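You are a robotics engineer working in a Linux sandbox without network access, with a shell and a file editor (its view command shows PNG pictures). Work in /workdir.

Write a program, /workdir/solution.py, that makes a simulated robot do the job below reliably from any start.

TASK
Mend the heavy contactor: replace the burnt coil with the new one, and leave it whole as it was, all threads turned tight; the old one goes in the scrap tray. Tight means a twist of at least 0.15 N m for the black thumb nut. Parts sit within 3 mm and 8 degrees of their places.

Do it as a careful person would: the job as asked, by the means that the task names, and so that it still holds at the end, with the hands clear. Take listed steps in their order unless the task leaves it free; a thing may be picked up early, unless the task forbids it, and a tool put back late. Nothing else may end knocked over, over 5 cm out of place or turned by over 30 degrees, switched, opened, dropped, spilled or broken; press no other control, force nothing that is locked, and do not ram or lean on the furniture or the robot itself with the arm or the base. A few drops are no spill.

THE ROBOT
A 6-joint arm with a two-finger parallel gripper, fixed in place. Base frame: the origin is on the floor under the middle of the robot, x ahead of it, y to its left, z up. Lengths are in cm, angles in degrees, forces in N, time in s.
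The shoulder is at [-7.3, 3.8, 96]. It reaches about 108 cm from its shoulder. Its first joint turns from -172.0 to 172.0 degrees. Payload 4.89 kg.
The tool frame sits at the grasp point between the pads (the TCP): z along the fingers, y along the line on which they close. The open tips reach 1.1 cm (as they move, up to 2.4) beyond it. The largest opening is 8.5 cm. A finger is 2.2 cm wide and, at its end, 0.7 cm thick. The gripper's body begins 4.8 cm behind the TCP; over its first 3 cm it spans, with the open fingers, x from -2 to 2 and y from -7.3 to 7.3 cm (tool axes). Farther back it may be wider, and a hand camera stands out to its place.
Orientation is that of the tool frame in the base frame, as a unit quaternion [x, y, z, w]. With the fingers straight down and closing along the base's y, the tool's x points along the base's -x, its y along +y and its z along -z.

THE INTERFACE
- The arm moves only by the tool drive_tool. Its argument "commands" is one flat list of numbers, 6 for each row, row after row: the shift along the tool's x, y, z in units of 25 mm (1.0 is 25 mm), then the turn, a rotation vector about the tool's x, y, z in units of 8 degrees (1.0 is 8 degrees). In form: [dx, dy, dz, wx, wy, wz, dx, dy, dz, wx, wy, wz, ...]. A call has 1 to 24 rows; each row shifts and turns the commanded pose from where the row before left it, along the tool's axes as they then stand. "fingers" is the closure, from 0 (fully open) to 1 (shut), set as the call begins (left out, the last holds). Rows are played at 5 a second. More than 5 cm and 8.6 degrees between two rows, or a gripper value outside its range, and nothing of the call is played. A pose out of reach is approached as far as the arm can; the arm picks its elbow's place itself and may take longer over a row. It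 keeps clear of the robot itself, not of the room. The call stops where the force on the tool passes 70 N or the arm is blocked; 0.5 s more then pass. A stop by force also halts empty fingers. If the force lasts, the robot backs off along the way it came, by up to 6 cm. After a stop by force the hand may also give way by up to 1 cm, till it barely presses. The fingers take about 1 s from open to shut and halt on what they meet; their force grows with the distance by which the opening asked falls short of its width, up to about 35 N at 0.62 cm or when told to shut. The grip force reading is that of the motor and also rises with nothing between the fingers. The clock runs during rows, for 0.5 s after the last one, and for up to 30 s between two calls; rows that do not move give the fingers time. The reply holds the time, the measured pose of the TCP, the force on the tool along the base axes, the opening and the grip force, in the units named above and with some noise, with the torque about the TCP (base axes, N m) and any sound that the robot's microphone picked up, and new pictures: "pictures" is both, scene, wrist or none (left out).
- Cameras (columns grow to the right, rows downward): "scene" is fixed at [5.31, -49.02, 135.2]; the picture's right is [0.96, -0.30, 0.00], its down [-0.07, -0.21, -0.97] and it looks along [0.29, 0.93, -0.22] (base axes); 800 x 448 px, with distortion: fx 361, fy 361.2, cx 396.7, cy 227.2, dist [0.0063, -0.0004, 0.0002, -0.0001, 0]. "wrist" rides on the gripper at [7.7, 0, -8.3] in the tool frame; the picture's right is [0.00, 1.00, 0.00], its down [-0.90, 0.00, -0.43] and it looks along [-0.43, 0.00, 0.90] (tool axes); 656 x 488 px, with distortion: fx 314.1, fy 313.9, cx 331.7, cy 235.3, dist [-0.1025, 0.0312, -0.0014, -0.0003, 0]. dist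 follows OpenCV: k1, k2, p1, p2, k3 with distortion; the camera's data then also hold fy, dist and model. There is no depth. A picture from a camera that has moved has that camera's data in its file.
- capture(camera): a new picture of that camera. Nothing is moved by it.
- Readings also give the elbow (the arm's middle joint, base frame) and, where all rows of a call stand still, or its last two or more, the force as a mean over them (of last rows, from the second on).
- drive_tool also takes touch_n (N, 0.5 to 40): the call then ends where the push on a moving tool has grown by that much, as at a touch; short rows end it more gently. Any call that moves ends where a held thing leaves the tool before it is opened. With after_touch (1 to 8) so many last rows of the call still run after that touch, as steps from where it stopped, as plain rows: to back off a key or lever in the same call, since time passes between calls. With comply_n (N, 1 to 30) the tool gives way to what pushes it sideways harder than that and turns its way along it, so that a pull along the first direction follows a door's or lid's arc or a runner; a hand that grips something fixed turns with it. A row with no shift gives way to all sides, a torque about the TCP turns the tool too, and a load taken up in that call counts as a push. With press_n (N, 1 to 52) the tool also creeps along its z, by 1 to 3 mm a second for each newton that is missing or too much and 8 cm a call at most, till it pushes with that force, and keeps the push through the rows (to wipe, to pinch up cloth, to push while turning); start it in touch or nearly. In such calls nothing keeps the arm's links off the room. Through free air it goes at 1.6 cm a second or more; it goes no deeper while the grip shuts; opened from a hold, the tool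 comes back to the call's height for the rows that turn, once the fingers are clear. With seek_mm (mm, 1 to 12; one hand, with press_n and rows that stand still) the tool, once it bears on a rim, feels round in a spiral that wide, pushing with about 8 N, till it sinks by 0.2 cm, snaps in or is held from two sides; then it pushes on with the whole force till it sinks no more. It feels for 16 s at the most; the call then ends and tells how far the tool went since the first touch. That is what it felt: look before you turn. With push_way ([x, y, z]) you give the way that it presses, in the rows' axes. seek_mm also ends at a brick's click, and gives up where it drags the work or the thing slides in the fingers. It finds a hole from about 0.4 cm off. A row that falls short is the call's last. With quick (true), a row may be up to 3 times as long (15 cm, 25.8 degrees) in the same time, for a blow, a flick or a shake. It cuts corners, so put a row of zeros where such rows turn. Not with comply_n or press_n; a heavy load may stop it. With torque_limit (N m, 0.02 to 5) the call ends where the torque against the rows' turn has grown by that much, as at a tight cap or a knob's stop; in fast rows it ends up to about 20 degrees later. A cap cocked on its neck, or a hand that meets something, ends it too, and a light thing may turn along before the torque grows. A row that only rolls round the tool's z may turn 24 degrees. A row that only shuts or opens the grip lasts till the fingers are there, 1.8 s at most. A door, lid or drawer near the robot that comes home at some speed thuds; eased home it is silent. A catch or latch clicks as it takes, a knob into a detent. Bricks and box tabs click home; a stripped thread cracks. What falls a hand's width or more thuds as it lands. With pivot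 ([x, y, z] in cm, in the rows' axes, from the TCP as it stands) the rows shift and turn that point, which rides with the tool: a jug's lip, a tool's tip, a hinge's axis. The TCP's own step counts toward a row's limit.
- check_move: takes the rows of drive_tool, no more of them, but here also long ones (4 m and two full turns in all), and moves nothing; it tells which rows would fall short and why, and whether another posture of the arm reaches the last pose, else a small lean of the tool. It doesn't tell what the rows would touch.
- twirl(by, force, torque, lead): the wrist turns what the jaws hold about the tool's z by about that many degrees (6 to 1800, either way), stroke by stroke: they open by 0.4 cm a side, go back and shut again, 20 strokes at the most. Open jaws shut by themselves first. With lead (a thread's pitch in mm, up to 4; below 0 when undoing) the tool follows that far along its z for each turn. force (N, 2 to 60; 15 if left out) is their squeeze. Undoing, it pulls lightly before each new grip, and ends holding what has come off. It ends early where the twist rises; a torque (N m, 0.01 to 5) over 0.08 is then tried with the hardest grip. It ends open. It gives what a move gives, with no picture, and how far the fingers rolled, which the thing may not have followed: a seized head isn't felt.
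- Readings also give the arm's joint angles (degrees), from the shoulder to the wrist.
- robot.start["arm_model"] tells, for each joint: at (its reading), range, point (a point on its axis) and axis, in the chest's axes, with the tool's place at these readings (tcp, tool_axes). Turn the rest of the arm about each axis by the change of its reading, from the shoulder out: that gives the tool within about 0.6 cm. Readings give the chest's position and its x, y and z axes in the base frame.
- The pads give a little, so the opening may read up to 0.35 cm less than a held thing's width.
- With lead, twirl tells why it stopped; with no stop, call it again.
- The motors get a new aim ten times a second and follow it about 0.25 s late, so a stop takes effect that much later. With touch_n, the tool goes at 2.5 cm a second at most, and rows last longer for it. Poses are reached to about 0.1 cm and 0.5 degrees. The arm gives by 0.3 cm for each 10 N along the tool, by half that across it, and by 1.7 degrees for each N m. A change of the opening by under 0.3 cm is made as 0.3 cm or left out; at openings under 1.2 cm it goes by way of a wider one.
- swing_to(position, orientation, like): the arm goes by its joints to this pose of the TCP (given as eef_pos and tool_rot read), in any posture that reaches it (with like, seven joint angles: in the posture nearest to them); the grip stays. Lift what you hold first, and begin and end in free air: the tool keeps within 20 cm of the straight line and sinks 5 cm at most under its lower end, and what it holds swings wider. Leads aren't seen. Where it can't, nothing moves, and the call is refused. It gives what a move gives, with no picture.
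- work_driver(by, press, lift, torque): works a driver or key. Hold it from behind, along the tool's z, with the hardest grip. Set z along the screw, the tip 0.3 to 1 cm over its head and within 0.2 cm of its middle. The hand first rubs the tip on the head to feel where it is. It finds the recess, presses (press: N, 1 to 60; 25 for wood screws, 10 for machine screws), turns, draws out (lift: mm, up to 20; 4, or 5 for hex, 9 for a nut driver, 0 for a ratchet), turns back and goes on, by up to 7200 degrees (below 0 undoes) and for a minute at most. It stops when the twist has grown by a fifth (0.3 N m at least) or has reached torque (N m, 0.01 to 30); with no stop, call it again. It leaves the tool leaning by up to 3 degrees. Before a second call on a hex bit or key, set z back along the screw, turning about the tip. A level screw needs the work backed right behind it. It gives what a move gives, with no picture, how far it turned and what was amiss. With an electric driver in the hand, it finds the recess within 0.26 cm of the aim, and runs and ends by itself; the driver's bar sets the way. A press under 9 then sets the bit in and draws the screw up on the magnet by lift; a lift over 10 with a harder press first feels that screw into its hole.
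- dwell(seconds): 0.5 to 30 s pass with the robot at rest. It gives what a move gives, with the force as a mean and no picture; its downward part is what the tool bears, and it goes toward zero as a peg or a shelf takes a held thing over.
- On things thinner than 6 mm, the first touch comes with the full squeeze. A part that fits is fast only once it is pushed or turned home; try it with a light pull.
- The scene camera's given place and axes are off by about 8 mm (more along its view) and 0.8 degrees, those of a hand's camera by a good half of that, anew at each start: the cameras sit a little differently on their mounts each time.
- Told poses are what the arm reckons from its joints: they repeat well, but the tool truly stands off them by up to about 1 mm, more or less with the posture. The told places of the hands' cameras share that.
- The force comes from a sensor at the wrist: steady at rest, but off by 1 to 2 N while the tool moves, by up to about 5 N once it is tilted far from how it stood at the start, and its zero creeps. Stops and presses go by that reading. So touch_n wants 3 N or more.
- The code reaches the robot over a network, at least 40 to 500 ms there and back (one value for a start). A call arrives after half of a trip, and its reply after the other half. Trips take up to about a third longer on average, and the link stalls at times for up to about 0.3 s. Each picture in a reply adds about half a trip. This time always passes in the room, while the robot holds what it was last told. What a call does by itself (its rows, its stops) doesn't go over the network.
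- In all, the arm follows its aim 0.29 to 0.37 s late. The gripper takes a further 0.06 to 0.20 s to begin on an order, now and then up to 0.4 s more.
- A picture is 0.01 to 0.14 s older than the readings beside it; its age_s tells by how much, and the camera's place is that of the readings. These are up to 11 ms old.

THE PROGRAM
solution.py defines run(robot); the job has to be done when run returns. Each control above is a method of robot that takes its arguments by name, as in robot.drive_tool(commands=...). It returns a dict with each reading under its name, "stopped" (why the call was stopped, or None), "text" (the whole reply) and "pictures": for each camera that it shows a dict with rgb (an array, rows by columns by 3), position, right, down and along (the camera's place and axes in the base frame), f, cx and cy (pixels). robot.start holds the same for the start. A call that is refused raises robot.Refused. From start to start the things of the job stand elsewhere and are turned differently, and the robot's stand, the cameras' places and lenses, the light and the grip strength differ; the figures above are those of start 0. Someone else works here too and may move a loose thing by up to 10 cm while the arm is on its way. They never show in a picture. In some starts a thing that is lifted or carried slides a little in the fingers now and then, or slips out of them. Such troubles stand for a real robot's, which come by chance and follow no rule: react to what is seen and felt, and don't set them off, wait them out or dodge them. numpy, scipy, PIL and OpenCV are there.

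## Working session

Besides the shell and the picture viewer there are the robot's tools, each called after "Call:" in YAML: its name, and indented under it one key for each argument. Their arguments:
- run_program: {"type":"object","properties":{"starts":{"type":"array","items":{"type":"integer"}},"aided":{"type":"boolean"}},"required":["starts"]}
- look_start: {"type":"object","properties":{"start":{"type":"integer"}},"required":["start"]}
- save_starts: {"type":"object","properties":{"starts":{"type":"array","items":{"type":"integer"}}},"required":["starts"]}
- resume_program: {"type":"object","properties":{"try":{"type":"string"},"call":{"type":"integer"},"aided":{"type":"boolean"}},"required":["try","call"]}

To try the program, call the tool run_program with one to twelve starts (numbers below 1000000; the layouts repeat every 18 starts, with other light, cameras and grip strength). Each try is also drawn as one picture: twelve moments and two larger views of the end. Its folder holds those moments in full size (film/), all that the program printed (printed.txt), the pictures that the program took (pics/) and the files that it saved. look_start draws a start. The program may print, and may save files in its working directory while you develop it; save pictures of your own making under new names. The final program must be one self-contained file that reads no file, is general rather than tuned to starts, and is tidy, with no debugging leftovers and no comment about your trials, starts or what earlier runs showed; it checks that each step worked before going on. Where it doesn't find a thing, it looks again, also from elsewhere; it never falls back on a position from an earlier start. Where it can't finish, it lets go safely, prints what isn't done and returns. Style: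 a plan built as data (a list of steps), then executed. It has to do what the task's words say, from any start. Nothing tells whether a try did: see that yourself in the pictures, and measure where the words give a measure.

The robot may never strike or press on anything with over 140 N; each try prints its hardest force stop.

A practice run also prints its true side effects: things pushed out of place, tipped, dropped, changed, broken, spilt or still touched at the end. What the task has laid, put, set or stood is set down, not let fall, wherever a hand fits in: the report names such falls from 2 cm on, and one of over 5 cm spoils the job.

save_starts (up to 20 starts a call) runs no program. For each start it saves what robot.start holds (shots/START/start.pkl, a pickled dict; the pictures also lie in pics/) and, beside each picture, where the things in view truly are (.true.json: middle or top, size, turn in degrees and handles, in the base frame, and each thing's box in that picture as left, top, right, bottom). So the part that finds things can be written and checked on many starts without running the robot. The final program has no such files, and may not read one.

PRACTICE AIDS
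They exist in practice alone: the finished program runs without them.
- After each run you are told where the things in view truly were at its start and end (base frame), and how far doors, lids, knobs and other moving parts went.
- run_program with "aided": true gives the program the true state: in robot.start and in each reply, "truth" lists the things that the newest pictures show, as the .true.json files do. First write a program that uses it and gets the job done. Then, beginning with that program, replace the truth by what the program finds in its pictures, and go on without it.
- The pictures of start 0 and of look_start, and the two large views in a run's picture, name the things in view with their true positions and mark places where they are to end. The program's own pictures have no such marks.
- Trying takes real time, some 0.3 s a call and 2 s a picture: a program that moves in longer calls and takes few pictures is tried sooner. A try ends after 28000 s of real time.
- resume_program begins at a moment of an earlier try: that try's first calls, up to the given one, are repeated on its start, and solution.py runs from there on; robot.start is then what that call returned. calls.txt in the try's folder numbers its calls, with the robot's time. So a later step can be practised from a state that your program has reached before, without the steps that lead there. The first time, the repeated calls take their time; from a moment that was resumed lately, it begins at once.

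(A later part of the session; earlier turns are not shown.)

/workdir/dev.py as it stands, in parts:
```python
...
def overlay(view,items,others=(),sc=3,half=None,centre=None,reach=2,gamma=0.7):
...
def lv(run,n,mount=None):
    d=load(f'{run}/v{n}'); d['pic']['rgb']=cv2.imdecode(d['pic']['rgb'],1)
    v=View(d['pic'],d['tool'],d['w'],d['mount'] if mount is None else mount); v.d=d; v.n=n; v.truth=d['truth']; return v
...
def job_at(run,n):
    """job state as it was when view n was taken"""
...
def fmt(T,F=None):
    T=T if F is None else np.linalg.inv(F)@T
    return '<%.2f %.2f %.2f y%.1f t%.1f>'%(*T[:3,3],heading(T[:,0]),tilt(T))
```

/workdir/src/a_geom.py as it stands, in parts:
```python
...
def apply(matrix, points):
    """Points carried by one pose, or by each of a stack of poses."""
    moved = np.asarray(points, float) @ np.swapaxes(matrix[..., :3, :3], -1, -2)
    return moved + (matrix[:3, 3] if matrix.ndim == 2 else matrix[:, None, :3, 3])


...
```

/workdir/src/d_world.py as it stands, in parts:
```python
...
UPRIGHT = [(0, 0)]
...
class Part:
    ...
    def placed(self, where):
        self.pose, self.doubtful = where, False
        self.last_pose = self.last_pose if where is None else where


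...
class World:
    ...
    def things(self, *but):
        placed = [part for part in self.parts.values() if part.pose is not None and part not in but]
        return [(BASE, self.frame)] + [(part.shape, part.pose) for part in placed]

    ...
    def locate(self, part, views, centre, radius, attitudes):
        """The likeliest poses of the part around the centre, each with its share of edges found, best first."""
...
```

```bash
JOINT_BULK = 6.5 * np.vstack([-Z] + [0.87 * along(angle) - 0.5 * Z for angle in range(0, 360, 60)])

Grasp = collections.namedtuple('Grasp', 'tool width opening target goal')


def backed(tool, distance):
    return tool @ pose(-distance * Z)


class Planner:
    """Chooses viewpoints, routes, places to put things, and grasps."""

    def __init__(self, world, arm):
        self.world, self.arm = world, arm

    def strain(self, tool):
        """A cost for poses near the ends of the arm's reach or of its last joint's range."""
        posture = self.arm.posture(tool)
        low = posture.joints[:, 2].min() < self.world.level() + 9
        return max(0, 3 - posture.spare) + FORBIDDEN * (posture.spare < 0.6 or abs(posture.last) > 168 or low)

    def within_reach(self, tool):
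        while self.arm.posture(tool).spare < 1.5:
            tool = shifted(tool, -along(heading(tool[:3, 3] - self.arm.shoulder)))
        return tool

    def wrist_points(self, tool):
        return (self.arm.posture(tool).joints[:, None] + JOINT_BULK).reshape(-1, 3)

    def crowding(self, tools, opening, things):
        """A cost for how near the hand and wrist come to the things at these poses."""
        world, (points, room) = self.world, hand_points(round(float(opening), 1))
        points = np.vstack([*apply(np.array(tools), points), self.wrist_points(tools[0])])
        room = np.pad(np.tile(room, len(tools)), (0, 3 * len(JOINT_BULK)), constant_values=1.0)
        height = points[:, 2] - world.level()
        gap = np.minimum(gaps(points, things), height + 0.1)
        behind = world.bench.lift_needed(cv2.dilate(world.bench.backdrop, np.ones((5, 5))), points)
        return 15 * max(0, (room - gap).max()) + FORBIDDEN * (gap.min() < 0) + 3 * max(0, behind)

    def vantage(self, point, distance):
        """Two tool poses for views of a point from different sides."""
        world, chosen = self.world, []
        height = max(point[2] + distance - 6, world.level() + distance)
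        poses = [self.within_reach(pointing_down([*point[:2], height] + back * along(yaw), yaw))
                 for back in (0, -4) for yaw in heading(world.frame[:, 0]) + np.arange(0, 360, 45)]

        def cost(tool):
            eye = apply(tool, CAMERA_PLACE)
            hidden = blocked(point + grid((-1, 1), (-1, 1), [0.5]), eye, world.things()).mean()
            alike = sum(np.exp(-np.linalg.norm(eye - apply(other, CAMERA_PLACE)) / 6) for other in chosen)
            return (self.strain(tool) + self.crowding([tool], FULL_OPENING, world.things()) + 6 * alike + 4 * hidden
                    - 0.3 * tool[:3, 0] @ self.arm.aim[:3, 0])

        for _ in range(2):
            chosen.append(min(poses, key=cost))
        return chosen

    def route(self, end, opening, cargo=None):
        """The shortest low way that clears everything, from over the tool to over `end`.
        `cargo` are points of a carried part, in the tool frame."""
        world, arm, start = self.world, self.arm, self.arm.aim
        ground = cv2.dilate(np.maximum(world.bench.heights(world.things()), world.bench.backdrop), np.ones((5, 5)))
        ground = np.maximum(ground + 1.4, TRAVEL_HEIGHT if cargo is None else CARRY_HEIGHT)
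        points = np.vstack([hand_points(round(float(opening), 1))[0], [] if cargo is None else cargo][:2 - (cargo is None)])
        across = (end - start)[:3, 3]
        detours = [[], [shifted(start, across)], [shifted(end, -across)]]
        detours += [[shifted(tool, 7 * along(heading(world.frame[:, 0]) + angle))]
                    for tool in (start, end) for angle in range(0, 360, 90)]
        routes = []
        for stops in detours:
            legs = zip([start, *stops], [*stops, end])
            tools = np.array([start] + [tool for a, b in legs for tool in arm.glide(a, b, 0.75, 2.7)])
            wrists = np.array([self.wrist_points(tool) for tool in tools[::4]]).repeat(4, axis=0)[:len(tools)]
            need = tools[:, 2, 3] + world.bench.lift_needed(ground, np.hstack([apply(tools, points), wrists]))
            need[[0, -1]] = np.maximum(need[[0, -1]], tools[[0, -1], 2, 3])
            index = np.arange(len(need))
            need = (need - 1.1 * np.abs(index - index[:, None])).max(1)
            tools[:, 2, 3] = np.minimum(np.maximum.accumulate(need), np.maximum.accumulate(need[::-1])[::-1])
            heights = tools[:, 2, 3] - world.level()
            cost = heights.sum() + heights.max() ** 2 + 1e4 * any(self.strain(tool) > FORBIDDEN + 2.7 for tool in tools[::4])
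            routes.append((cost, list(tools)))
        return thinned(min(routes, key=lambda route: route[0])[1], 4.0 if cargo is None else 2.9)

    def free_spots(self, part, things, footprint):
        """Places on the bare bench for a part with this footprint, each with a cost, best first."""
        world, bench = self.world, self.world.bench
        room = bench.depth_within(bench.heights(things) == 0)
        places = np.pad(bench.cells[(bench.cells % 1 == 0).all(1) & (bench.to_rim.ravel() > 1)], ((0, 0), (0, 3)))
        turns = [0] if footprint[0] == footprint[1] else [0, 90, -90]
        spots = np.concatenate([world.frame @ nudged(pose(yaw=turn), places) for turn in turns])
        outline = apply(spots, filler(*footprint, 0, 0).skin(1.0))
        to_things, to_rim = (bench.read(layer, outline).min(1) for layer in (room, bench.to_rim))
        radius = np.linalg.norm((spots[:, :3, 3] - self.arm.shoulder)[:, :2], axis=1)
        wanted = 3 if tilt(part.last_pose) < 20 else 5
        cost = (1.5 * np.maximum(0, wanted - to_things) ** 2 + 0.15 * np.maximum(0, 6 + 3 * part.round - to_rim) ** 2
                + 0.15 * np.linalg.norm(spots[:, :2, 3] - part.last_pose[:2, 3], axis=1)
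                + 0.5 * np.maximum(0, radius - self.arm.stretch)
                + 1.5 * (np.abs(spots[:, :3, 0] @ world.frame[:3, 0]) < 0.5))
        cost[(to_things < 1.5) | (to_rim < 1.0)] = np.inf
        for index in np.argsort(cost)[:np.isfinite(cost).sum()]:
            if np.isfinite(cost[index]):
                hands = [spots[index] @ pointing_down((tip_reach(part.size[1]) + 0.3) * Z, turn)
                         for turn in ((0, 180, 90, 270) if part.round else (0, 180))]
                if any(self.strain(hand) + self.crowding([hand], part.size[1] + 1.6, things) < 1 for hand in hands):
                    yield cost[index], spots[index]
                    cost[np.abs(spots - spots[index]).max((1, 2)) < 2.5] = np.inf

    def parking_spots(self, part, footprint):
        """Free spots for the part that leave room for the larger parts still to be taken out."""
        world = self.world
        things = world.things(part)
        for other in sorted(world.parts.values(), key=lambda other: -other.size[:2].prod()):
            larger = other.size[:2].prod() > part.size[:2].prod()
            if larger and other.shape is not COIL and world.is_seated(other, other.pose):
                for _, spot in itertools.islice(self.free_spots(other, things, other.size[:2]), 1):
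                    things.append((other.shape, spot))
        return (list(itertools.islice(self.free_spots(part, things, footprint), 6))
                or list(itertools.islice(self.free_spots(part, world.things(part), footprint), 6)))

    def grips(self, part):
        """Ways to close on the part as it lies: a cost, the tool's pose at its middle, and the width."""
        axes = part.pose[:3, :3].T
        if not part.round:
            choices = [(axes[i], part.size[i], 3 * (i != 1)) for i in range(3) if part.size[i] <= 8]
        else:
            turns = (0, 45, 90, 135) if abs(axes[2, 2]) > 0.85 else [heading(axes[2]) - heading(self.world.frame[:, 0])]
            choices = [(np.cross(axes[2], along(heading(self.world.frame[:, 0]) + turn) + 2 * Z * (len(turns) == 1) * -np.sign(axes[2, 2] + 1e-9)),
                        part.size[0], 0.2 * (turn != 0)) for turn in turns] + [(axes[2], part.size[2], 3)]
        for (across, width, cost), sign, pitch in itertools.product(choices, (1, -1), span(64, 8)):
            across = sign * across / np.linalg.norm(across)
            if abs(across[2]) < 0.75:
                ahead = np.cross(across, -Z) / np.linalg.norm(np.cross(across, -Z))
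                tool = pose(part.middle(part.pose))
                tool[:3, :3] = np.array([ahead, across, np.cross(ahead, across)]).T
                tool = tool @ pose(pitch=-pitch)
                yield cost + lean_cost(tool), tool, width

    def reach_in(self, part, tool, width, target):
        """The tool pose with the pads as deep on the part as the ground allows, here and at the target."""
        extent = np.abs(tool[:3, 2] @ part.pose[:3, :3]) @ part.size / 2
        tool = backed(tool, tip_reach(width) - min(extent - 0.25, 1.0))
        corners = grid((-1.15, 1.15), (-width / 2 - 0.8, width / 2 + 0.8), [tip_reach(width)])
        for where in (part.pose, target):
            carry = where @ np.linalg.inv(part.pose)
            up = carry[2, :3] - tool[:3, 1] * (carry[2, :3] @ tool[:3, 1])
            floor = part.bottom(where) + (0.25 if tilt(part.pose) < 10 else 0.12)
            tool = shifted(tool, max(0, floor - apply(carry @ tool, corners)[:, 2].min()) * up / max(up @ up, 0.3))
        return tool

    def targets(self, part, tool, goal, spots):
        """Where the part could go from this grip, as lists of (cost, pose) that differ only in place and heading.
        If not to its goal, then onto the bench: upright, or a quarter turn nearer to upright."""
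        world = self.world
        if goal == 'seat':
            seat = shifted(world.seat(part), (NUT_START if part.shape is NUT else 0) * Z)
            yield goal, [(0, seat @ pose(yaw=turn)) for turn in part.turns]
        if goal == 'tray':
            yield goal, [(0.1 * (turn % 180 > 0), world.tray.pose @ pose(TRAY_FLOOR * Z, turn)) for turn in range(0, 360, 45)]
        extra = 0 if goal == 'bench' else 15
        turns = part.turns if tilt(part.pose) < 20 or part.round else (0, 180)
        yield 'bench', [(extra + cost, spot @ pose(yaw=turn)) for cost, spot in spots(*part.size[:2]) for turn in turns]
        if tilt(part.pose) > 20:
            up, across = part.pose[2, :3], tool[:3, 1] @ part.pose[:3, :3]
            side = np.cross(across, Z) if abs(across[2]) < 0.5 else up * [1, 1, 0] if part.round else X
            for upward in (side, -side, -Z):
                upward = upward / np.linalg.norm(upward)
                steps = 2 if upward[2] or abs(upward[1]) > 0.5 and part.size[0] > 8 else 1
                steps += upward @ up > 0.9
                lying = nudged(np.eye(4), [0, 0, 0, *turn_onto(upward + 1e-6 * across[[1, 0, 2]], Z)])
                lying = shifted(lying, -part.middle(lying) * [1, 1, 0] - part.bottom(lying) * Z)
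                width = 2 * np.linalg.norm(apply(lying, part.skin)[:, :2], axis=1).max()
                yield 'bench', [(extra + 12 * steps + cost, spot @ pose(yaw=turn) @ lying)
                                for cost, spot in spots(*[round(width)] * 2) for turn in range(0, 360, 45)]

    def choose_grasp(self, part, goal):
        """The easiest way to take the part and to set it down at its goal, or on the way there."""
        world, arm = self.world, self.arm
        others, best = world.things(part), (FORBIDDEN, None)

        @functools.lru_cache(None)
        def spots(*footprint):
            found = self.parking_spots(part, footprint)
            return [(cost - found[0][0], spot) for cost, spot in found]

        for grip_cost, grip, width in sorted(self.grips(part), key=lambda entry: entry[0]):
            for aim, targets in self.targets(part, grip, goal, spots):
                if not targets or grip_cost + min(cost for cost, _ in targets) >= best[0]:
                    continue
                tool = self.reach_in(part, grip, width, targets[0][1])
                hold = np.linalg.inv(tool) @ part.pose
                lean = 180 - tilt(targets[0][1] @ np.linalg.inv(hold))
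                shortfall = max(0, part.middle(hold)[2] - tip_reach(width) + 0.2)
                cost = grip_cost + lean_cost(targets[0][1] @ np.linalg.inv(hold)) + self.strain(tool) + 10 * shortfall
                if cost >= best[0] or lean > (4 if aim == 'seat' else 68):
                    continue
                crowding, opening = min(self.entering(part, tool, min(width + play, FULL_OPENING), penalty)
                                        for play, penalty in ((1.6, 0), (0.7, 1)))
                cost += crowding + 0.002 * abs(arm.posture(tool).last - arm.posture(arm.aim).last)
                for extra, target in targets:
                    release = target @ np.linalg.inv(hold)
                    total = cost + extra + 0.012 * abs(arm.posture(release).last - arm.posture(tool).last)
                    if total + self.strain(release) < best[0]:
                        leaving = [release, backed(release, 2.5), backed(release, APPROACH), shifted(release, 4 * Z)]
                        total += self.strain(release) + self.crowding(leaving, min(width + 0.8, FULL_OPENING), others)
                        best = min(best, (total, Grasp(tool, width, opening, target, aim)), key=lambda pair: pair[0])
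        if best[1] is None:
            raise Unfinished('the part lies where the hand cannot take it')
        return best[1]

    def entering(self, part, tool, opening, penalty):
        """The cost of getting the open hand round the part and of lifting it, and that opening."""
        hover = backed(tool, APPROACH)
        cost = self.crowding([tool, backed(tool, 2.5), hover, shifted(tool, 3 * Z)], opening, self.world.things(part))
        own = self.crowding([tool, hover, shifted(hover, 4 * Z)], opening, [(part.shape, part.pose)])
        return cost + penalty + self.strain(hover) // FORBIDDEN * FORBIDDEN + own // FORBIDDEN * FORBIDDEN, opening


def lean_cost(tool):
    lean = 180 - tilt(tool)
    return 0.06 * lean + 0.001 * lean ** 2


EOF
cat > src/f_job.py <<'EOF'
# --------------------------------------------------------------------------------------------- job

NUT_TORQUE = 0.25       # N m
THREAD_PITCH = 1.0      # mm
ATTEMPTS = 12           # at bringing one part to its goal

# Views of the contactor and the bench: the TCP's place in the contactor's frame and the way that the camera looks.
FAR_VIEWS = [((-10, -3, 26), 90), ((12, -3, 26), 90), ((12, 1, 26), -90), ((-10, 1, 26), -90)]
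NEAR_VIEWS = [((0, 1, 19), -90), ((0, 0, 19), 0), ((0, -1, 19), 90), ((0, 0, 19), 180)]
OUTER_VIEWS = [[((u, -3, 26), 90), ((u, -1, 26), -90)] for u in (-30, 32)]
SEAT_WIGGLE = [(0, 0), (0.09, 0), (-0.09, 0), (0, 0.09), (0, -0.09), (0.2, 0), (-0.2, 0), (0, 0.2), (0, -0.2)]


class Job:
    def __init__(self, robot):
        self.arm, self.world = Arm(robot), World()
        self.planner = Planner(self.world, self.arm)
        self.load = self.hold = self.grip_width = None      # the part in the hand, its pose there, its width
        self.fitted = []

    # ---- looking

    def look(self, spot=None, opening=FULL_OPENING):
        """Take the empty hand to the spot, if one is given, and take a view."""
        arm = self.arm
        for _ in range(0 if spot is None else 2):
            path = self.planner.route(spot, max(opening, arm.opening))
            if arm.aim[2, 3] < self.world.level() + TRAVEL_HEIGHT - 3:
                arm.move(path[0], 3.0)
            path = arm.glide(arm.aim, path[0]) + path[1:] + arm.glide(path[-1], spot, 3.0)
            if arm.follow(path, look=True, fingers=closure(opening)):
                break
        else:
            if spot is not None:
                raise Unfinished('the arm cannot get to where it should')
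        view = arm.view()
        self.world.review(view, [])
        return view

    def look_over(self, entries):
        spots = [self.planner.within_reach(self.world.over(*entry)) for entry in entries]
        return [self.look(spot) for spot in spots if abs(self.arm.posture(spot).last) < 172]

    def inspect(self, part, guesses, attitudes):
        """Look closely at each guessed place until one proves to hold the part."""
        tried = []
        for guess, _ in guesses:
            centre = part.middle(guess)
            if len(tried) < 3 and all(np.linalg.norm(centre - other) > 2 for other in tried):
                tried.append(centre)
                views = [self.look(spot) for spot in self.planner.vantage(centre, TRAVEL_HEIGHT + 1.5)]
                for where, share in self.world.locate(part, views, centre, 3, attitudes)[:1]:
                    if share > SEEN:
                        turned = part.last_pose is not None and where[:3, 0] @ part.last_pose[:3, 0] < 0
                        part.placed(where @ pose(yaw=180 * turned))
                        return True
        return False

    def search(self, part):
        """Look for a part: where it was last, then all over the bench. Tells whether it was found."""
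        world = self.world
        part.placed(None)
        if part.last_pose is not None:
            centre = np.array([*part.last_pose[:2, 3], world.level() + 1])
            views = [self.look(spot) for spot in self.planner.vantage(centre, TRAVEL_HEIGHT + 9)]
            if self.inspect(part, world.locate(part, views, centre, 14, part.attitudes), part.attitudes):
                return True
        for entries in [FAR_VIEWS, NEAR_VIEWS] + OUTER_VIEWS:
            centre = apply(world.frame, np.mean([place for place, _ in entries], axis=0))
            guesses = world.locate(part, self.look_over(entries), centre, 24, part.attitudes)
            if self.inspect(part, guesses, part.attitudes):
                return True
        return False

    def catch_up(self, part):
        """Find the part if its place is unknown, and whatever else has been moved."""
        if (part.pose is None or part.doubtful) and not self.search(part):
            raise Unfinished('the part is nowhere to be seen')
        for other in self.world.parts.values():
            if other.doubtful and not self.search(other):
                other.placed(other.last_pose)

    def feel_height(self, place):
        """How far above this place, given in the contactor's frame, the finger tips meet something."""
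        arm, world = self.arm, self.world
        spots = [world.over(np.add(place, (tip_reach(1.0) + 2.5) * Z), yaw) for yaw in (0, 180)]
        self.look(min(spots, key=lambda spot: self.planner.strain(spot) - spot[:3, 0] @ arm.aim[:3, 0]), 1.0)
        arm.rise(-4, 0.2, touch_n=4)
        height = arm.tool[2, 3] - tip_reach(1.0) - world.level() - place[2]
        arm.rise(4)
        return height

    # ---- handling

    def is_holding(self):
        return self.arm.opening > self.grip_width - 0.7

    def let_go(self):
        """Open the fingers a little and draw the hand back."""
        arm = self.arm
        arm.set_fingers(self.grip_width + 0.8)
        self.load.last_pose, self.load = arm.tool @ self.hold, None
        arm.move(backed(arm.aim, APPROACH), 2.0, look=True)

    def pick(self, part, grasp):
        """Take the part, looking at it on the way. Tells whether it is in the hand."""
        arm, world, planned = self.arm, self.world, part.pose
        view = self.look(backed(grasp.tool, APPROACH), grasp.opening)
        if not world.confirm(part, view, planned, 1.5, SEEN - 0.1):
            return False
        if np.abs(apply(part.pose, part.skin) - apply(planned, part.skin)).max() > 0.5:
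            return False
        tool = part.pose @ np.linalg.inv(planned) @ grasp.tool
        near = backed(tool, APPROACH - 0.5)
        arrived = arm.follow(arm.glide(arm.aim, near, 0.5) + arm.glide(near, tool, 0.5), look=True, touch_n=6)
        arrived = arrived or (tool - arm.tool)[:3, 3] @ tool[:3, 2] < 0.2
        if not (arrived and world.confirm(part, arm.view(), part.pose, 0.3, 0.35)):
            part.placed(None)
            arm.move(backed(arm.aim, APPROACH), 2.0)
            return False
        arm.set_fingers(grasp.width - 0.9)
        self.load, self.grip_width, self.hold = part, grasp.width, np.linalg.inv(grasp.tool) @ planned
        self.hold[[0, 2], 3] += (part.middle(np.linalg.inv(arm.tool) @ part.pose) - part.middle(self.hold))[[0, 2]]
        on_thread = part.shape is NUT and world.is_seated(part, part.pose)
        part.placed(None)
        if abs(arm.opening - grasp.width) > 0.4:
            self.grip_width = max(arm.opening, grasp.width)
            self.let_go()
            return False
        return self.unscrew() if on_thread else True

    def unscrew(self):
        arm = self.arm
        for _ in range(8):
            arm.twirl(by=-1800, force=20, lead=-THREAD_PITCH)
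            if arm.opening < self.grip_width + 0.3:
                arm.set_fingers(self.grip_width - 0.9)
                if arm.rise(1.0, 0.4, touch_n=10) or not self.is_holding():
                    return True
        self.let_go()
        raise Unfinished('the nut does not come off')

    def carry(self, target):
        """Bring the load to over the target. Tells whether it is still in the hand."""
        arm = self.arm
        path = self.planner.route(target @ np.linalg.inv(self.hold), self.grip_width, apply(self.hold, self.load.skin))
        return arm.follow(arm.glide(arm.aim, path[0], 2.2) + path[:1] + path) and self.is_holding()

    def feel_down(self, target, slack):
        """Lower the load till it touches; tells whether it is then within `slack` of the target's height."""
        arm = self.arm
        tool = target @ np.linalg.inv(self.hold)
        start = shifted(tool, (arm.aim[2, 3] - tool[2, 3]) * Z)
        near = shifted(tool, min(0.4, start[2, 3] - tool[2, 3]) * Z)
        path = arm.glide(arm.aim, start, 0.3) + arm.glide(start, near, 0.48) + arm.glide(near, shifted(tool, -Z), 0.2)
        arm.follow(path, touch_n=7)
        if self.is_holding() and arm.tool[2, 3] - tool[2, 3] > slack - 0.08:
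            self.measure_slide()
        return self.is_holding() and (arm.tool @ self.hold)[2, 3] - target[2, 3] < slack

    def measure_slide(self):
        """See how far the load has slid down between the fingers."""
        view, shape, things = self.arm.view(), self.load.shape, self.world.things()
        assumed = view.tool @ self.hold
        poses = nudged(assumed, grid([0], [0], np.arange(-1.8, 0.6, 0.05), [0], [0], [0]))
        start = Matcher(shape, [view], things).best(poses, 0.08)[0]
        fit = refine(shape, start, [view], things, [0.02, 0.02, 0.2, 0, 0, 0], (3, 2))
        if agreement(shape, fit, [view], things)[0] > 0.4:
            self.hold = np.linalg.inv(view.tool) @ shifted(assumed, (fit - assumed)[2, 3] * Z)

    def set_down(self, target, goal):
        """Set the load down at the target, without letting go. Tells whether it rests there."""
        if goal != 'seat':
            return self.feel_down(target, 1.0)
        for shift in SEAT_WIGGLE:
            if self.feel_down(shifted(target, self.world.frame[:3, :2] @ shift), 0.3):
                return True
            if not (self.is_holding() and self.arm.rise(0.5) and self.is_holding()):
                break
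        return False

    def put_aside(self):
        """Get rid of the load safely, on a free spot of the bench."""
        part, planner, things = self.load, self.planner, self.world.things()
        lying = self.arm.aim @ self.hold
        lying = pose(yaw=-heading(lying[:, 0])) @ shifted(lying, -lying[:3, 3] * [1, 1, 0] - part.bottom(lying) * Z)
        for _, spot in itertools.islice(planner.free_spots(part, things, part.size[:2]), 3 * self.is_holding()):
            tools = [spot @ pose(yaw=turn) @ lying @ np.linalg.inv(self.hold) for turn in (0, 180, 90, 270)[:2 + 2 * part.round]]
            tool = min(tools, key=lambda tool: planner.strain(tool) + planner.crowding([tool], self.grip_width + 0.8, things))
            if self.carry(tool @ self.hold) and self.set_down(tool @ self.hold, 'bench') or not self.is_holding():
                break
        self.let_go()

    def shift(self, part, goal):
        """One try at moving a part to its goal, or a step toward it."""
        grasp = self.planner.choose_grasp(part, goal)
        if not self.pick(part, grasp):
            return
        if self.carry(grasp.target) and self.set_down(grasp.target, grasp.goal):
            self.let_go()
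            rest = shifted(part.last_pose, (grasp.target - part.last_pose)[2, 3] * Z)
            self.world.confirm(part, self.arm.view(), shifted(grasp.target, (rest - grasp.target)[:3, 3]), 0.6)
            self.look()
        else:
            self.put_aside()

    def bring(self, part, goal):
        """Get a part to its goal, whatever happens to it on the way, and see that it is there."""
        world = self.world
        for _ in range(ATTEMPTS):
            self.catch_up(part)
            below = self.fitted[:self.fitted.index(part)] if goal == 'seat' else []
            loose = [other for other in below if not world.has_arrived(other, 'seat')]
            if loose:
                self.bring(part, 'bench')
                self.bring(loose[0], 'seat')
            elif world.has_arrived(part, goal):
                return
            else:
                self.shift(part, goal)
        raise Unfinished('the part would not get to its place')

    def screw_down(self, nut):
        """Run a nut down its stud and pull it tight. Tells whether it is tight on its seat."""
        arm = self.arm
        place = np.add(nut.seat, (NUT_START + 0.15 + tip_reach(nut.size[0])) * Z)
        tool = max((self.world.over(place, yaw) for yaw in (0, 180)), key=lambda tool: tool[:3, 0] @ arm.aim[:3, 0])
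        self.look(backed(tool, 4), nut.size[0] + 1.2)
        tight = False
        for _ in range(7 if arm.move(tool, 0.5, touch_n=6) else 0):
            arm.twirl(by=1800, force=20, lead=THREAD_PITCH, torque=NUT_TORQUE)
            tight = 'torque asked' in (arm.reply['stopped'] or '')
            if tight:
                break
        arm.set_fingers(nut.size[0] + 1.6)
        arm.rise(4)
        return tight and abs(self.feel_height(np.add(nut.seat, nut.size[2] * Z))) < 0.25

    # ---- the steps of the plan

    def find(self, _):
        """Sweep the camera round the robot until it shows the contactor."""
        arm, world = self.arm, self.world
        bearing, height = heading(arm.aim[:3, 3] - arm.shoulder), max(arm.aim[2, 3], arm.shoulder[2] + 16)
        arm.rise(height - arm.aim[2, 3], fingers=0.0)
        angles = sorted(span(84, 28), key=lambda angle: abs(angle - 0.65 * bearing))
        for radius, angle in itertools.product((58, 68, 48), angles):
            path = [arm.aim]
            for way in np.linspace(heading(arm.aim[:3, 3] - arm.shoulder), angle, 4)[1:]:
                path += arm.glide(path[-1], pointing_down([*arm.shoulder[:2], height] + radius * along(way), way, 8))
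            arm.follow(path[1:], look=True)
            found = find_contactor(arm.view())
            if found is not None:
                world.frame = found if found[:3, 1] @ (found[:3, 3] - arm.shoulder) > 0 else found @ pose(yaw=180)
                return
        raise Unfinished('the contactor is nowhere to be seen')

    def anchor(self, frame):
        """Take this as the pose of the contactor, with all its parts in place."""
        world = self.world
        world.frame, world.bench = frame, BenchMap(frame)
        for part in world.parts.values():
            if part.seat and not part.blue:
                part.placed(world.seat(part))

    def measure(self, _):
        """Fix the contactor's pose and the camera's mount, map the bench, and find the tray and the new coil."""
        arm, world = self.arm, self.world
        self.anchor(world.frame)
        views = self.look_over(FAR_VIEWS + NEAR_VIEWS)
        self.anchor(calibrate(world.frame, views))
        if agreement(WHOLE, world.frame, views, [])[0] < 0.65:
            raise Unfinished('the contactor does not look as it should')
        cover = world.parts['arc cover']
        error = self.feel_height(np.add(cover.seat, cover.size[2] * Z))
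        if abs(error) > 1.2:
            raise Unfinished('the cover is not where it was seen')
        arm.mount[:3] += error * views[0].told[2, :3]
        self.anchor(refine(WHOLE, shifted(world.frame, error * Z), views, [], [1, 1, 0, 0, 0, 2] + [0.5] * 6, (2, 1.5)))
        for name in ('scrap tray', 'new coil'):
            world.bench.learn(views, world.things())
            part = world.parts[name]
            guesses = world.locate(part, views[:4], world.frame[:3, 3], 34, UPRIGHT)
            if not (self.inspect(part, guesses, UPRIGHT) or self.search(part)):
                raise Unfinished(f'the {name} is nowhere to be seen')
        world.bench.learn(views, world.things())

    def take_out(self, name):
        self.bring(self.world.parts[name], 'bench')

    def scrap(self, name):
        self.bring(self.world.parts[name], 'tray')

    def fit(self, name):
        self.fitted.append(self.world.parts[name])
        self.bring(self.world.parts[name], 'seat')

    def tighten(self, name):
        nut = self.world.parts[name]
        for _ in range(3):
            if self.screw_down(nut):
                nut.placed(self.world.seat(nut))
                return
            nut.doubtful = True
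            self.bring(nut, 'bench')
            self.bring(nut, 'seat')
        raise Unfinished('the nut did not come tight on its seat')

    def check(self, _):
        """See that the burnt coil is still in the tray and the contactor whole; this leaves the hand clear."""
        world = self.world
        self.look_over(FAR_VIEWS[:2])
        self.bring(world.parts['burnt coil'], 'tray')
        if agreement(WHOLE, world.frame, self.look_over(FAR_VIEWS[1::-1]), [])[0] < 0.6:
            raise Unfinished('the contactor does not look whole')


PLAN = [
    ('find', 'contactor'),
    ('measure', 'contactor'),
    ('take_out', 'left nut'),
    ('take_out', 'right nut'),
    ('take_out', 'arc cover'),
    ('take_out', 'terminal head'),
    ('take_out', 'magnet carrier'),
    ('take_out', 'left spring'),
    ('take_out', 'right spring'),
    ('scrap', 'burnt coil'),
    ('fit', 'new coil'),
    ('fit', 'right spring'),
    ('fit', 'left spring'),
    ('fit', 'magnet carrier'),
    ('fit', 'terminal head'),
    ('fit', 'arc cover'),
    ('fit', 'right nut'),
    ('tighten', 'right nut'),
    ('fit', 'left nut'),
    ('tighten', 'left nut'),
    ('check', 'contactor'),
]


def run(robot):
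    job = Job(robot)
    for index, (action, subject) in enumerate(PLAN):
        try:
            getattr(job, action)(subject)
        except (Unfinished, robot.Refused) as trouble:
            print(f'Stopped at "{action} {subject}": {trouble}.')
            print('Not done:', '; '.join(' '.join(step) for step in PLAN[index:]))
            if job.load:
                job.put_aside()
            job.arm.rise(5)
            return
    print('The coil is replaced and the contactor is whole and tight again.')
EOF
cat > src/z_dbg.py <<'EOF'


# ======== dev hooks ========
import pickle as _pk, time as _time, traceback as _tb, sys as _sys, os as _os, json as _json
_LOG=None; _JOB=[None]; _NV=[0]; _CFG={}
def _log(*a):
    print(f"{_JOB[0].arm.reply.get('time',0):7.1f}" if _JOB[0] else '',*a,file=_LOG,flush=True)
def _fmt(x):
    j=_JOB[0]; w=j.world
    if isinstance(x,Part): return [n for n,p in w.parts.items() if p is x][0]
    if isinstance(x,Grasp): return f'Grasp({_fmt(x.tool)} w{x.width} o{x.opening:.1f} -> {_fmt(x.target)} {x.goal})'
    if isinstance(x,View): return f'v{x.n}'
    if isinstance(x,np.ndarray) and x.shape==(4,4):
        T=x if w.frame is None else np.linalg.inv(w.frame)@x
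        return '<%.2f %.2f %.2f y%.0f t%.0f>'%(*T[:3,3],heading(T[:,0]),tilt(T))
    if isinstance(x,np.ndarray): return str(x.round(1)) if x.size<8 else f'arr{x.shape}'
    if isinstance(x,list) and x and x[0]==(0,0) if isinstance(x,list) and x and isinstance(x[0],tuple) and isinstance(x[0][0],int) else False: return ''
    if isinstance(x,(list,tuple)): return '['+' '.join(_fmt(y) for y in x[:4 if x and isinstance(x[0],View) else 2])+']'
    if isinstance(x,(float,np.floating)): return f'{x:.2f}'
    return str(x)
def _trace(cls,name,pre=False,args=99):
    f=getattr(cls,name)
    def g(self,*a,**k):
        if pre: _log('>>',name,*map(_fmt,a[:args]))
        t=_time.process_time(); r=f(self,*a,**k); t=_time.process_time()-t
        if not pre or r is not None: _log('  ',name,*map(_fmt,a[:args]),'=',_fmt(r),f'({t:.1f}s)' if t>0.9 else '')
        return r
    setattr(cls,name,g)
_trace(Job,'inspect',args=1); _trace(Job,'pick',args=1); _trace(World,'locate',args=2); _trace(World,'fit_level',args=3); _trace(Planner,'choose_grasp')
for _n in ('carry','set_down','unscrew','screw_down','feel_height'): _trace(Job,_n)
for _n in ('search','put_aside','find','measure','take_out','scrap','fit','tighten','check'): _trace(Job,_n,True)
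_feel=Job.feel_down
def _fd(self,target,*a):
    h=self.hold.copy(); r=_feel(self,target,*a)
    _log('     feel_down',r,'short %.2f'%((self.arm.tool@h)[2,3]-target[2,3]),'slide %.2f'%(self.hold-h)[2,3],'xy',((self.arm.tool@h)-target)[:2,3].round(2),'F',self.arm.reply['wrist_force'],'w',self.arm.opening)
    return r
Job.feel_down=_fd
def _state(j):
    w=j.world
    return dict(frame=w.frame,mount=j.arm.mount.copy(),poses={n:(p.pose,p.last_pose) for n,p in w.parts.items()},fitted=[_fmt(p) for p in j.fitted],aim=j.arm.aim)
_view=Arm.view
def _v(self):
    v=_view(self); j=_JOB[0]
    if getattr(self,'_seen',None) is v.lens: v.n=_NV[0]-1; return v
    self._seen=v.lens; v.n=_NV[0]; _NV[0]+=1
    pic=dict(v.lens); pic['rgb']=cv2.imencode('.png',np.asarray(pic['rgb']))[1]
    _pk.dump(dict(_state(j),pic=pic,tool=v.tool,w=self.opening,truth=self.reply.get('truth'),load=_fmt(j.load) if j.load else None,hold=j.hold,time=self.reply['time'],call=self.calls),open(f'v{v.n}.pkl','wb'))
    return v
Arm.view=_v
_note=Arm.note
def _n2(self,reply):
    _note(self,reply); self.calls=getattr(self,'calls',_CFG.get('call',0)-1)+1
    if not _JOB[0]: return
    if reply['stopped'] and "row's line" not in reply['stopped']: _log('   ! call',self.calls,reply['stopped'].split(';')[0][:100],_fmt(self.tool),'w',self.opening)
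    if 'strokes' in reply: _log('     twirl',reply['fingers rolled'],reply['strokes'],_fmt(self.tool),'w',self.opening)
    if 'heard' in reply: _log('   ! heard',reply['heard'])
Arm.note=_n2
_shift=Job.shift
def _sh(self,part,goal):
    _log('   shift',_fmt(part),_fmt(part.pose),goal,'call',self.arm.calls); _pk.dump(_state(self),open(f'state{self.arm.calls}.pkl','wb'))
    if not _os.path.exists('bench.pkl'): _pk.dump((self.world.bench.to_rim,self.world.bench.backdrop),open('bench.pkl','wb'))
    return _shift(self,part,goal)
Job.shift=_sh
_follow=Arm.follow
_RNG=np.random.default_rng(); _DROPS={}
def _fo(self,path,look=False,**k):
    j=_JOB[0]; p=_CFG.get('drop',0)
    if j and j.load and p and len(path)>3 and j.is_holding():
        name=_fmt(j.load); low=[i for i,t in enumerate(path) if j.load.bottom(t@j.hold)-j.world.level()>_CFG.get('above',1.5)]
        if low and name in _CFG.get('parts',[name]) and _DROPS.get(name,0)<_CFG.get('each',2) and _RNG.random()<p*(0.3 if 'touch_n' in k else 1):
            i=int(_RNG.choice(low)); _DROPS[name]=_DROPS.get(name,0)+1
            if i and not _follow(self,path[:i],**k): return False
            _follow(self,path[i:i+2],fingers=closure(j.grip_width+1.0))
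            _log('   ! TEST DROP',name,_fmt(self.tool@j.hold)); self.opening=0.0
            return False
    return _follow(self,path,look,**k)
Arm.follow=_fo
_init=Job.__init__
def _ji(self,robot):
    _init(self,robot); _JOB[0]=self
    if 'resume' in _CFG:
        d=_pk.load(open(f"/workdir/runs/{_CFG['resume']}/state{_CFG['call']}.pkl",'rb')); w=self.world
        w.frame=d['frame']; w.bench=BenchMap(w.frame); w.bench.to_rim,w.bench.backdrop=_pk.load(open(f"/workdir/runs/{_CFG['resume']}/bench.pkl",'rb'))
        self.arm.mount[:]=d['mount']; self.arm.aim=d['aim']
        for n,(p,l) in d['poses'].items(): w.parts[n].pose,w.parts[n].last_pose=p,l
        if 'plan' in _CFG: PLAN[:]=[tuple(s) for s in _CFG['plan']]
        else: del PLAN[:PLAN.index(tuple(_CFG['step']))]
        self.fitted=[w.parts[n] for n in d['fitted'] if ('fit',n) not in PLAN]
Job.__init__=_ji
if _os.path.exists('/workdir/extra.py'): exec(open('/workdir/extra.py').read())
_run=run
def run(robot):
    global _LOG
    _LOG=open('log.txt','w'); _JOB[0]=None; _NV[0]=0
    if _os.path.exists('/workdir/cfg.json'): _CFG.update(_json.load(open('/workdir/cfg.json')))
    if 'arm_model' not in robot.start: robot.start['arm_model']=_pk.load(open('/workdir/shots/0/start.pkl','rb'))['arm_model']
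    try: _run(robot)
    except Exception: print(_tb.format_exc()[-900:]); _log(_tb.format_exc())
    j=_JOB[0]; _log('END frame',j.world.frame[:3,3].round(2),round(heading(j.world.frame[:,0]),2),'mount',j.arm.mount.round(2))
EOF
python3 - <<'EOF'
s=open('/workdir/dev.py').read()
a=s.index("def job_at"); b=s.index("def fmt")
s=s[:a]+'''def job_at(run,n):
    """job state as it was when view n was taken"""
    import os
    j=Job(FakeRobot()); w=j.world; v=lv(run,n); w.frame=v.d['frame']; j.arm.mount=v.mount; j.arm.aim=j.arm.tool=v.tool; j.arm.opening=v.d['w']
    for k,(p,l) in v.d['poses'].items(): w.parts[k].pose,w.parts[k].last_pose=p,l
    w.bench=BenchMap(w.frame); f=f'/workdir/runs/{run}/bench.pkl'
    if not os.path.exists(f):
        V=[]
        for k in range(20):
            u=lv(run,k,v.mount)
            if u.d['frame'] is not None and len(V)<8: V.append(u)
        w.bench.learn(V,job_things(run)); pickle.dump((w.bench.to_rim,w.bench.backdrop),open(f,'wb'))
    w.bench.to_rim,w.bench.backdrop=pickle.load(open(f,'rb'))
    return j
def job_things(run):
    P=make_parts(); d=load(f'{run}/v16'); return [(BASE,d['frame'])]+[(P[k].shape,p) for k,(p,l) in d['poses'].items() if p is not None]
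'''+s[b:]
open('/workdir/dev.py','w').write(s)
EOF
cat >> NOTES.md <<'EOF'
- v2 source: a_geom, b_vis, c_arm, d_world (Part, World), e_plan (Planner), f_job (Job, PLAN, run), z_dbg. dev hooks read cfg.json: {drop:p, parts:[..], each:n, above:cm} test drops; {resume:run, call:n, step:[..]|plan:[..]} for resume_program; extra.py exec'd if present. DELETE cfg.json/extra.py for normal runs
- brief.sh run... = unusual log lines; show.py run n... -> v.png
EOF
./build.sh dev
cat > t9.py <<'EOF'
from dev import *
def first_shift(r):
    for n in range(10,20):
        j=job_at(r,n)
        if j.world.parts['new coil'].pose is not None: return j
if __name__=='__main__':
  for r in sys.argv[1:]:
    j=first_shift(r); w=j.world; P=j.planner; F=w.frame; print(r, 'tray',fmt(w.tray.pose,F),'coil',fmt(w.parts['new coil'].pose,F))
    for act,name in PLAN:
      goal={'take_out':'bench','scrap':'tray','fit':'seat'}.get(act)
      p=w.parts.get(name)
      while goal and not w.has_arrived(p,goal):
        t0=time.time(); g=P.choose_grasp(p,goal); t1=time.time()
        path=P.route(backed(g.tool,5.5),g.opening); t2=time.time()
        j.arm.aim=g.tool; hold=np.linalg.inv(g.tool)@p.pose; p.placed(None)
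        path=P.route(g.target@np.linalg.inv(hold),g.width,apply(hold,p.skin)); t3=time.time()
        print(f'{name:14}',fmt(g.tool,F),'o%.1f'%g.opening,fmt(g.target,F),g.goal,'z',' '.join('%.0f'%(p.bottom(t@hold)-w.level()) for t in path),'t %.1f %.1f %.1f'%(t1-t0,t2-t1,t3-t2))
        j.arm.aim=shifted(g.target@np.linalg.inv(hold),6*Z); p.placed(g.target); j.arm.opening=g.width+.8
EOF
timeout 550 python3 t9.py 011_start109 011_start103
```

```text
1516 solution.py
011_start109 tray <18.00 -6.47 0.00 y-180.0 t0.0> coil <2.10 13.05 0.00 y166.2 t0.0>
left nut       <-5.10 0.00 13.44 y-180.0 t180.0> o4.0 <-12.00 -3.00 0.00 y-0.0 t0.0> bench z 13 13 11 9 7 4 4 t 0.5 0.0 0.0
right nut      <5.10 0.00 13.44 y-180.0 t180.0> o4.0 <9.00 -8.00 0.00 y-0.0 t0.0> bench z 13 13 11 9 7 5 4 4 4 t 0.4 0.0 0.0
arc cover      <0.00 0.00 12.00 y-0.0 t180.0> o4.6 <17.00 3.00 0.00 y-0.0 t0.0> bench z 13 13 13 13 13 13 11 9 7 6 t 0.2 0.1 0.0
terminal head  <0.00 0.00 9.22 y-0.0 t180.0> o7.2 <-1.00 -11.00 0.00 y-0.0 t0.0> bench z 13 13 12 10 8 6 4 4 t 0.2 0.0 0.0
magnet carrier <0.00 0.00 8.04 y-0.0 t180.0> o5.6 <-14.00 -9.00 0.00 y-0.0 t0.0> bench z 13 13 13 11 9 8 5 4 4 4 t 0.1 0.0 0.0
left spring    <-2.00 0.00 7.28 y-180.0 t180.0> o3.1 <-11.00 2.00 0.00 y-0.0 t0.0> bench z 9 9 9 9 9 8 6 4 t 0.4 0.1 0.0
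right spring   <2.00 0.00 7.28 y-180.0 t180.0> o3.1 <9.00 8.00 0.00 y-0.0 t0.0> bench z 9 9 8 7 6 5 4 t 0.2 0.0 0.0
burnt coil     <0.00 0.00 4.35 y180.0 t180.0> o6.2 <18.00 -6.47 0.40 y0.0 t0.0> tray z 8 8 8 8 9 9 6 4 4 4 4 t 0.5 0.0 0.0
new coil       <2.41 12.97 2.64 y166.2 t164.0> o6.2 <16.00 10.00 0.00 y180.0 t0.0> bench z 4 4 4 4 4 4 4 4 t 1.3 0.0 0.0
new coil       <16.00 10.00 2.55 y180.0 t180.0> o6.2 <0.00 0.00 1.80 y180.0 t0.0> seat z 4 4 4 4 4 5 6 8 8 8 8 t 0.4 0.0 0.0
right spring   <9.00 8.00 2.68 y-180.0 t180.0> o3.1 <2.00 0.00 4.60 y-0.0 t0.0> seat z 4 5 6 7 8 9 9 t 0.3 0.0 0.0
left spring    <-11.00 2.00 2.68 y-180.0 t180.0> o3.1 <-2.00 0.00 4.60 y-0.0 t0.0> seat z 4 6 8 9 9 9 9 9 t 0.3 0.0 0.0
magnet carrier <-14.00 -9.00 2.64 y180.0 t180.0> o5.6 <0.00 0.00 5.40 y-0.0 t0.0> seat z 4 4 4 5 8 9 11 13 13 13 t 0.1 0.0 0.0
terminal head  <-1.00 -11.00 2.22 y180.0 t180.0> o7.2 <0.00 0.00 7.00 y-0.0 t0.0> seat z 4 5 7 9 11 13 13 13 t 0.2 0.0 0.0
arc cover      <17.00 3.00 2.60 y-0.0 t180.0> o4.6 <0.00 0.00 9.40 y-0.0 t0.0> seat z 6 8 10 12 13 13 13 13 13 13 t 0.2 0.1 0.0
right nut      <9.00 -8.00 2.64 y0.0 t180.0> o4.0 <5.10 0.00 11.40 y-0.0 t0.0> seat z 4 4 4 4 6 8 10 12 13 13 t 0.5 0.0 0.0
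left nut       <-12.00 -3.00 2.64 y-180.0 t180.0> o4.0 <-5.10 0.00 11.40 y-0.0 t0.0> seat z 4 5 8 10 12 13 13 t 0.5 0.1 0.0
011_start103 tray <15.89 -2.41 0.00 y-135.3 t0.0> coil <9.61 12.65 0.00 y76.8 t0.0>
left nut       <-5.10 0.00 13.44 y90.0 t180.0> o4.0 <-12.00 5.00 0.00 y0.0 t0.0> bench z 13 13 12 10 8 6 5 t 0.7 0.0 0.0
right nut      <5.10 0.00 13.44 y0.0 t180.0> o4.0 <16.00 10.00 0.00 y0.0 t0.0> bench z 13 13 12 10 8 5 4 4 4 t 0.5 0.1 0.0
arc cover      <0.00 0.00 12.00 y0.0 t180.0> o4.6 <-3.00 11.00 0.00 y0.0 t0.0> bench z 13 13 11 11 9 6 5 4 t 0.3 0.0 0.0
terminal head  <0.00 0.00 9.22 y0.0 t180.0> o7.2 <0.00 -11.00 0.00 y0.0 t0.0> bench z 13 13 12 10 8 6 4 4 t 0.2 0.0 0.1
magnet carrier <0.00 0.00 8.04 y0.0 t180.0> o5.6 <-13.00 -10.00 0.00 y0.0 t0.0> bench z 13 13 12 10 7 6 5 4 4 4 4 t 0.2 0.0 0.0
left spring    <-2.00 0.00 7.28 y0.0 t180.0> o3.1 <-12.00 -4.00 0.00 y0.0 t0.0> bench z 9 9 9 9 9 7 5 4 t 0.4 0.0 0.0
right spring   <2.00 0.00 7.28 y0.0 t180.0> o3.1 <11.00 6.00 0.00 y0.0 t0.0> bench z 9 9 8 7 7 6 4 4 t 0.2 0.0 0.0
burnt coil     <0.00 0.00 4.35 y0.0 t180.0> o6.2 <15.89 -2.41 0.40 y-0.3 t0.0> tray z 8 8 8 9 10 11 10 8 6 4 4 4 t 0.1 0.0 0.0
new coil       <9.61 12.65 2.55 y76.8 t180.0> o6.2 <0.00 0.00 1.80 y0.0 t0.0> seat z 4 4 4 4 4 4 4 4 4 5 7 8 8 8 t 0.1 0.0 0.1
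right spring   <11.00 6.00 2.68 y0.0 t180.0> o3.1 <2.00 0.00 4.60 y0.0 t0.0> seat z 4 5 7 7 7 8 9 9 t 0.2 0.0 0.0
left spring    <-12.00 -4.00 2.68 y0.0 t180.0> o3.1 <-2.00 0.00 4.60 y0.0 t0.0> seat z 4 5 7 9 9 9 9 9 t 0.2 0.0 0.0
magnet carrier <-13.00 -10.00 2.64 y0.0 t180.0> o5.6 <0.00 0.00 5.40 y0.0 t0.0> seat z 4 4 4 4 5 6 7 10 12 13 13 t 0.2 0.0 0.0
terminal head  <0.00 -11.00 2.22 y0.0 t180.0> o7.2 <0.00 0.00 7.00 y0.0 t0.0> seat z 4 5 7 9 11 13 13 13 t 0.2 0.0 0.0
arc cover      <-3.00 11.00 2.60 y0.0 t180.0> o4.6 <0.00 0.00 9.40 y0.0 t0.0> seat z 4 5 6 9 11 12 13 13 t 0.3 0.0 0.0
right nut      <16.00 10.00 2.64 y0.0 t180.0> o4.0 <5.10 0.00 11.40 y0.0 t0.0> seat z 4 4 4 5 8 10 12 13 13 t 0.5 0.0 0.0
left nut       <-12.00 5.00 2.64 y90.0 t180.0> o4.0 <-5.10 0.00 11.40 y0.0 t0.0> seat z 5 7 9 11 13 13 13 t 0.7 0.1 0.0
```

```bash
cd /workdir && cat > tl.py <<'EOF'
from dev import *
def tl(r,name,ns,centre=None,radius=14,att=None,show=None):
    j=job_at(r,ns[-1]); w=j.world; p=w.parts[name]; p.placed(None); V=[lv(r,n,j.arm.mount) for n in ns]
    c=p.last_pose[:3,3] if centre is None else apply(w.frame,centre)
    t=time.time(); res=w.locate(p,V,c,radius,att or p.attitudes)
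    print(r,name,ns,'%.1fs'%(time.time()-t),' '.join(fmt(T,w.frame)+'%.2f'%s for T,s in res[:3]),flush=True)
    if show is not None and res: show+= [overlay(v,[(p.shape,res[0][0])],w.things(p),sc=2,half=(100,100)) for v in V[:2]]
    return res
if __name__=='__main__':
    tl('011_start103','left spring',(50,51)); tl('011_start103','left spring',(52,53),(-7.5,3,0),3)
    tl('011_start103','right nut',(71,72)); tl('011_start103','right nut',(73,74),(-11.5,3.6,0),3)
    tl('011_start103','right nut',(77,78)); tl('011_start103','right nut',(85,86,87,88),(0,0,0),24)
    tl('011_start107','magnet carrier',(48,49)); tl('011_start107','magnet carrier',(50,51),(-11,-10,0),3)
    tl('011_start101','new coil',(46,47)); tl('011_start105','new coil',(38,39))
    tl('011_start100','left nut',(14,15));tl('011_start100','left nut',(16,17),(-5,0,0),3)
    tl('010_start9','left spring',(30,31));tl('010_start9','left spring',(32,33),(-2,0,0),3)
    tl('011_start105','arc cover',(58,59))
    for r in ('011_start105','011_start104'):
        tl(r,'scrap tray',(1,2,3,4),(0,0,0),34,UPRIGHT)
EOF
timeout 550 python3 tl.py
```

```text
011_start103 left spring (50, 51) 5.0s <-7.43 2.89 0.80 y27.8 t0.0>0.73 <-7.43 2.89 0.80 y146.7 t0.0>0.73 <-7.41 2.87 0.80 y-17.1 t0.0>0.72
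011_start103 left spring (52, 53) 3.4s <-7.42 2.88 0.80 y6.1 t0.0>0.87 <-7.42 2.88 0.80 y-18.7 t0.0>0.87 <-7.42 2.88 0.80 y-143.0 t0.0>0.86
011_start103 right nut (71, 72) 6.0s <-11.51 3.61 1.41 y30.8 t180.0>0.76 <-11.50 3.61 1.49 y30.8 t179.2>0.77 <-11.19 3.42 1.51 y21.8 t156.5>0.68
011_start103 right nut (73, 74) 3.5s <-11.52 3.61 1.41 y52.1 t180.0>0.71 <-11.52 3.61 1.41 y32.2 t180.0>0.71 <-11.53 3.61 1.43 y52.1 t179.7>0.72
011_start103 right nut (77, 78) 6.6s <7.83 -4.47 2.91 y148.6 t92.7>0.63 <8.20 -5.25 1.56 y135.9 t90.0>0.50 <8.58 -4.35 1.92 y-20.7 t90.0>0.46
011_start103 right nut (85, 86, 87, 88) 17.4s 
011_start107 magnet carrier (48, 49) 6.9s <-11.20 -10.13 0.00 y-177.0 t0.0>0.83 <-11.20 -10.13 0.00 y-177.0 t0.0>0.82 <-11.20 -10.13 0.00 y3.0 t0.0>0.82
011_start107 magnet carrier (50, 51) 3.9s <-11.18 -10.12 0.00 y2.8 t0.0>0.87 <-11.18 -10.12 0.00 y-177.2 t0.0>0.87 <-11.18 -10.12 0.00 y-177.2 t0.0>0.87
011_start101 new coil (46, 47) 5.8s 
011_start105 new coil (38, 39) 6.3s 
011_start100 left nut (14, 15) 6.1s <-5.12 0.03 10.80 y6.1 t0.0>0.90 <-5.12 0.03 10.80 y-54.8 t0.0>0.90 <-5.11 0.03 10.80 y-83.5 t0.0>0.89
011_start100 left nut (16, 17) 3.3s <-5.06 0.01 10.80 y-8.1 t0.0>0.93 <-5.06 0.01 10.80 y-28.9 t0.0>0.93 <-5.06 0.00 10.80 y-37.0 t0.0>0.92
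010_start9 left spring (30, 31) 5.0s <-2.00 0.00 4.60 y-0.1 t0.0>0.84 <-2.00 0.00 4.60 y-52.1 t0.0>0.84 <-2.00 0.00 4.60 y-52.0 t0.0>0.84
010_start9 left spring (32, 33) 3.4s <-2.00 0.00 4.60 y52.5 t0.0>0.86 <-2.00 0.00 4.60 y52.1 t0.0>0.86 <-2.00 0.00 4.60 y51.9 t0.0>0.85
011_start105 arc cover (58, 59) 7.2s <4.07 9.08 0.00 y-0.2 t0.0>0.86 <4.07 9.09 0.00 y-0.4 t0.0>0.85 <4.07 9.09 0.00 y-0.4 t0.0>0.85
011_start105 scrap tray (1, 2, 3, 4) 10.1s <17.72 -7.28 0.00 y179.6 t0.0>0.60 <17.77 -7.20 0.09 y179.3 t2.4>0.53 <17.49 -6.78 0.49 y179.4 t6.2>0.52
011_start104 scrap tray (1, 2, 3, 4) 9.7s <0.46 12.11 0.58 y87.4 t5.6>0.51 <1.40 9.40 0.89 y179.4 t8.5>0.40 <1.63 10.19 0.71 y87.2 t9.2>0.38
```

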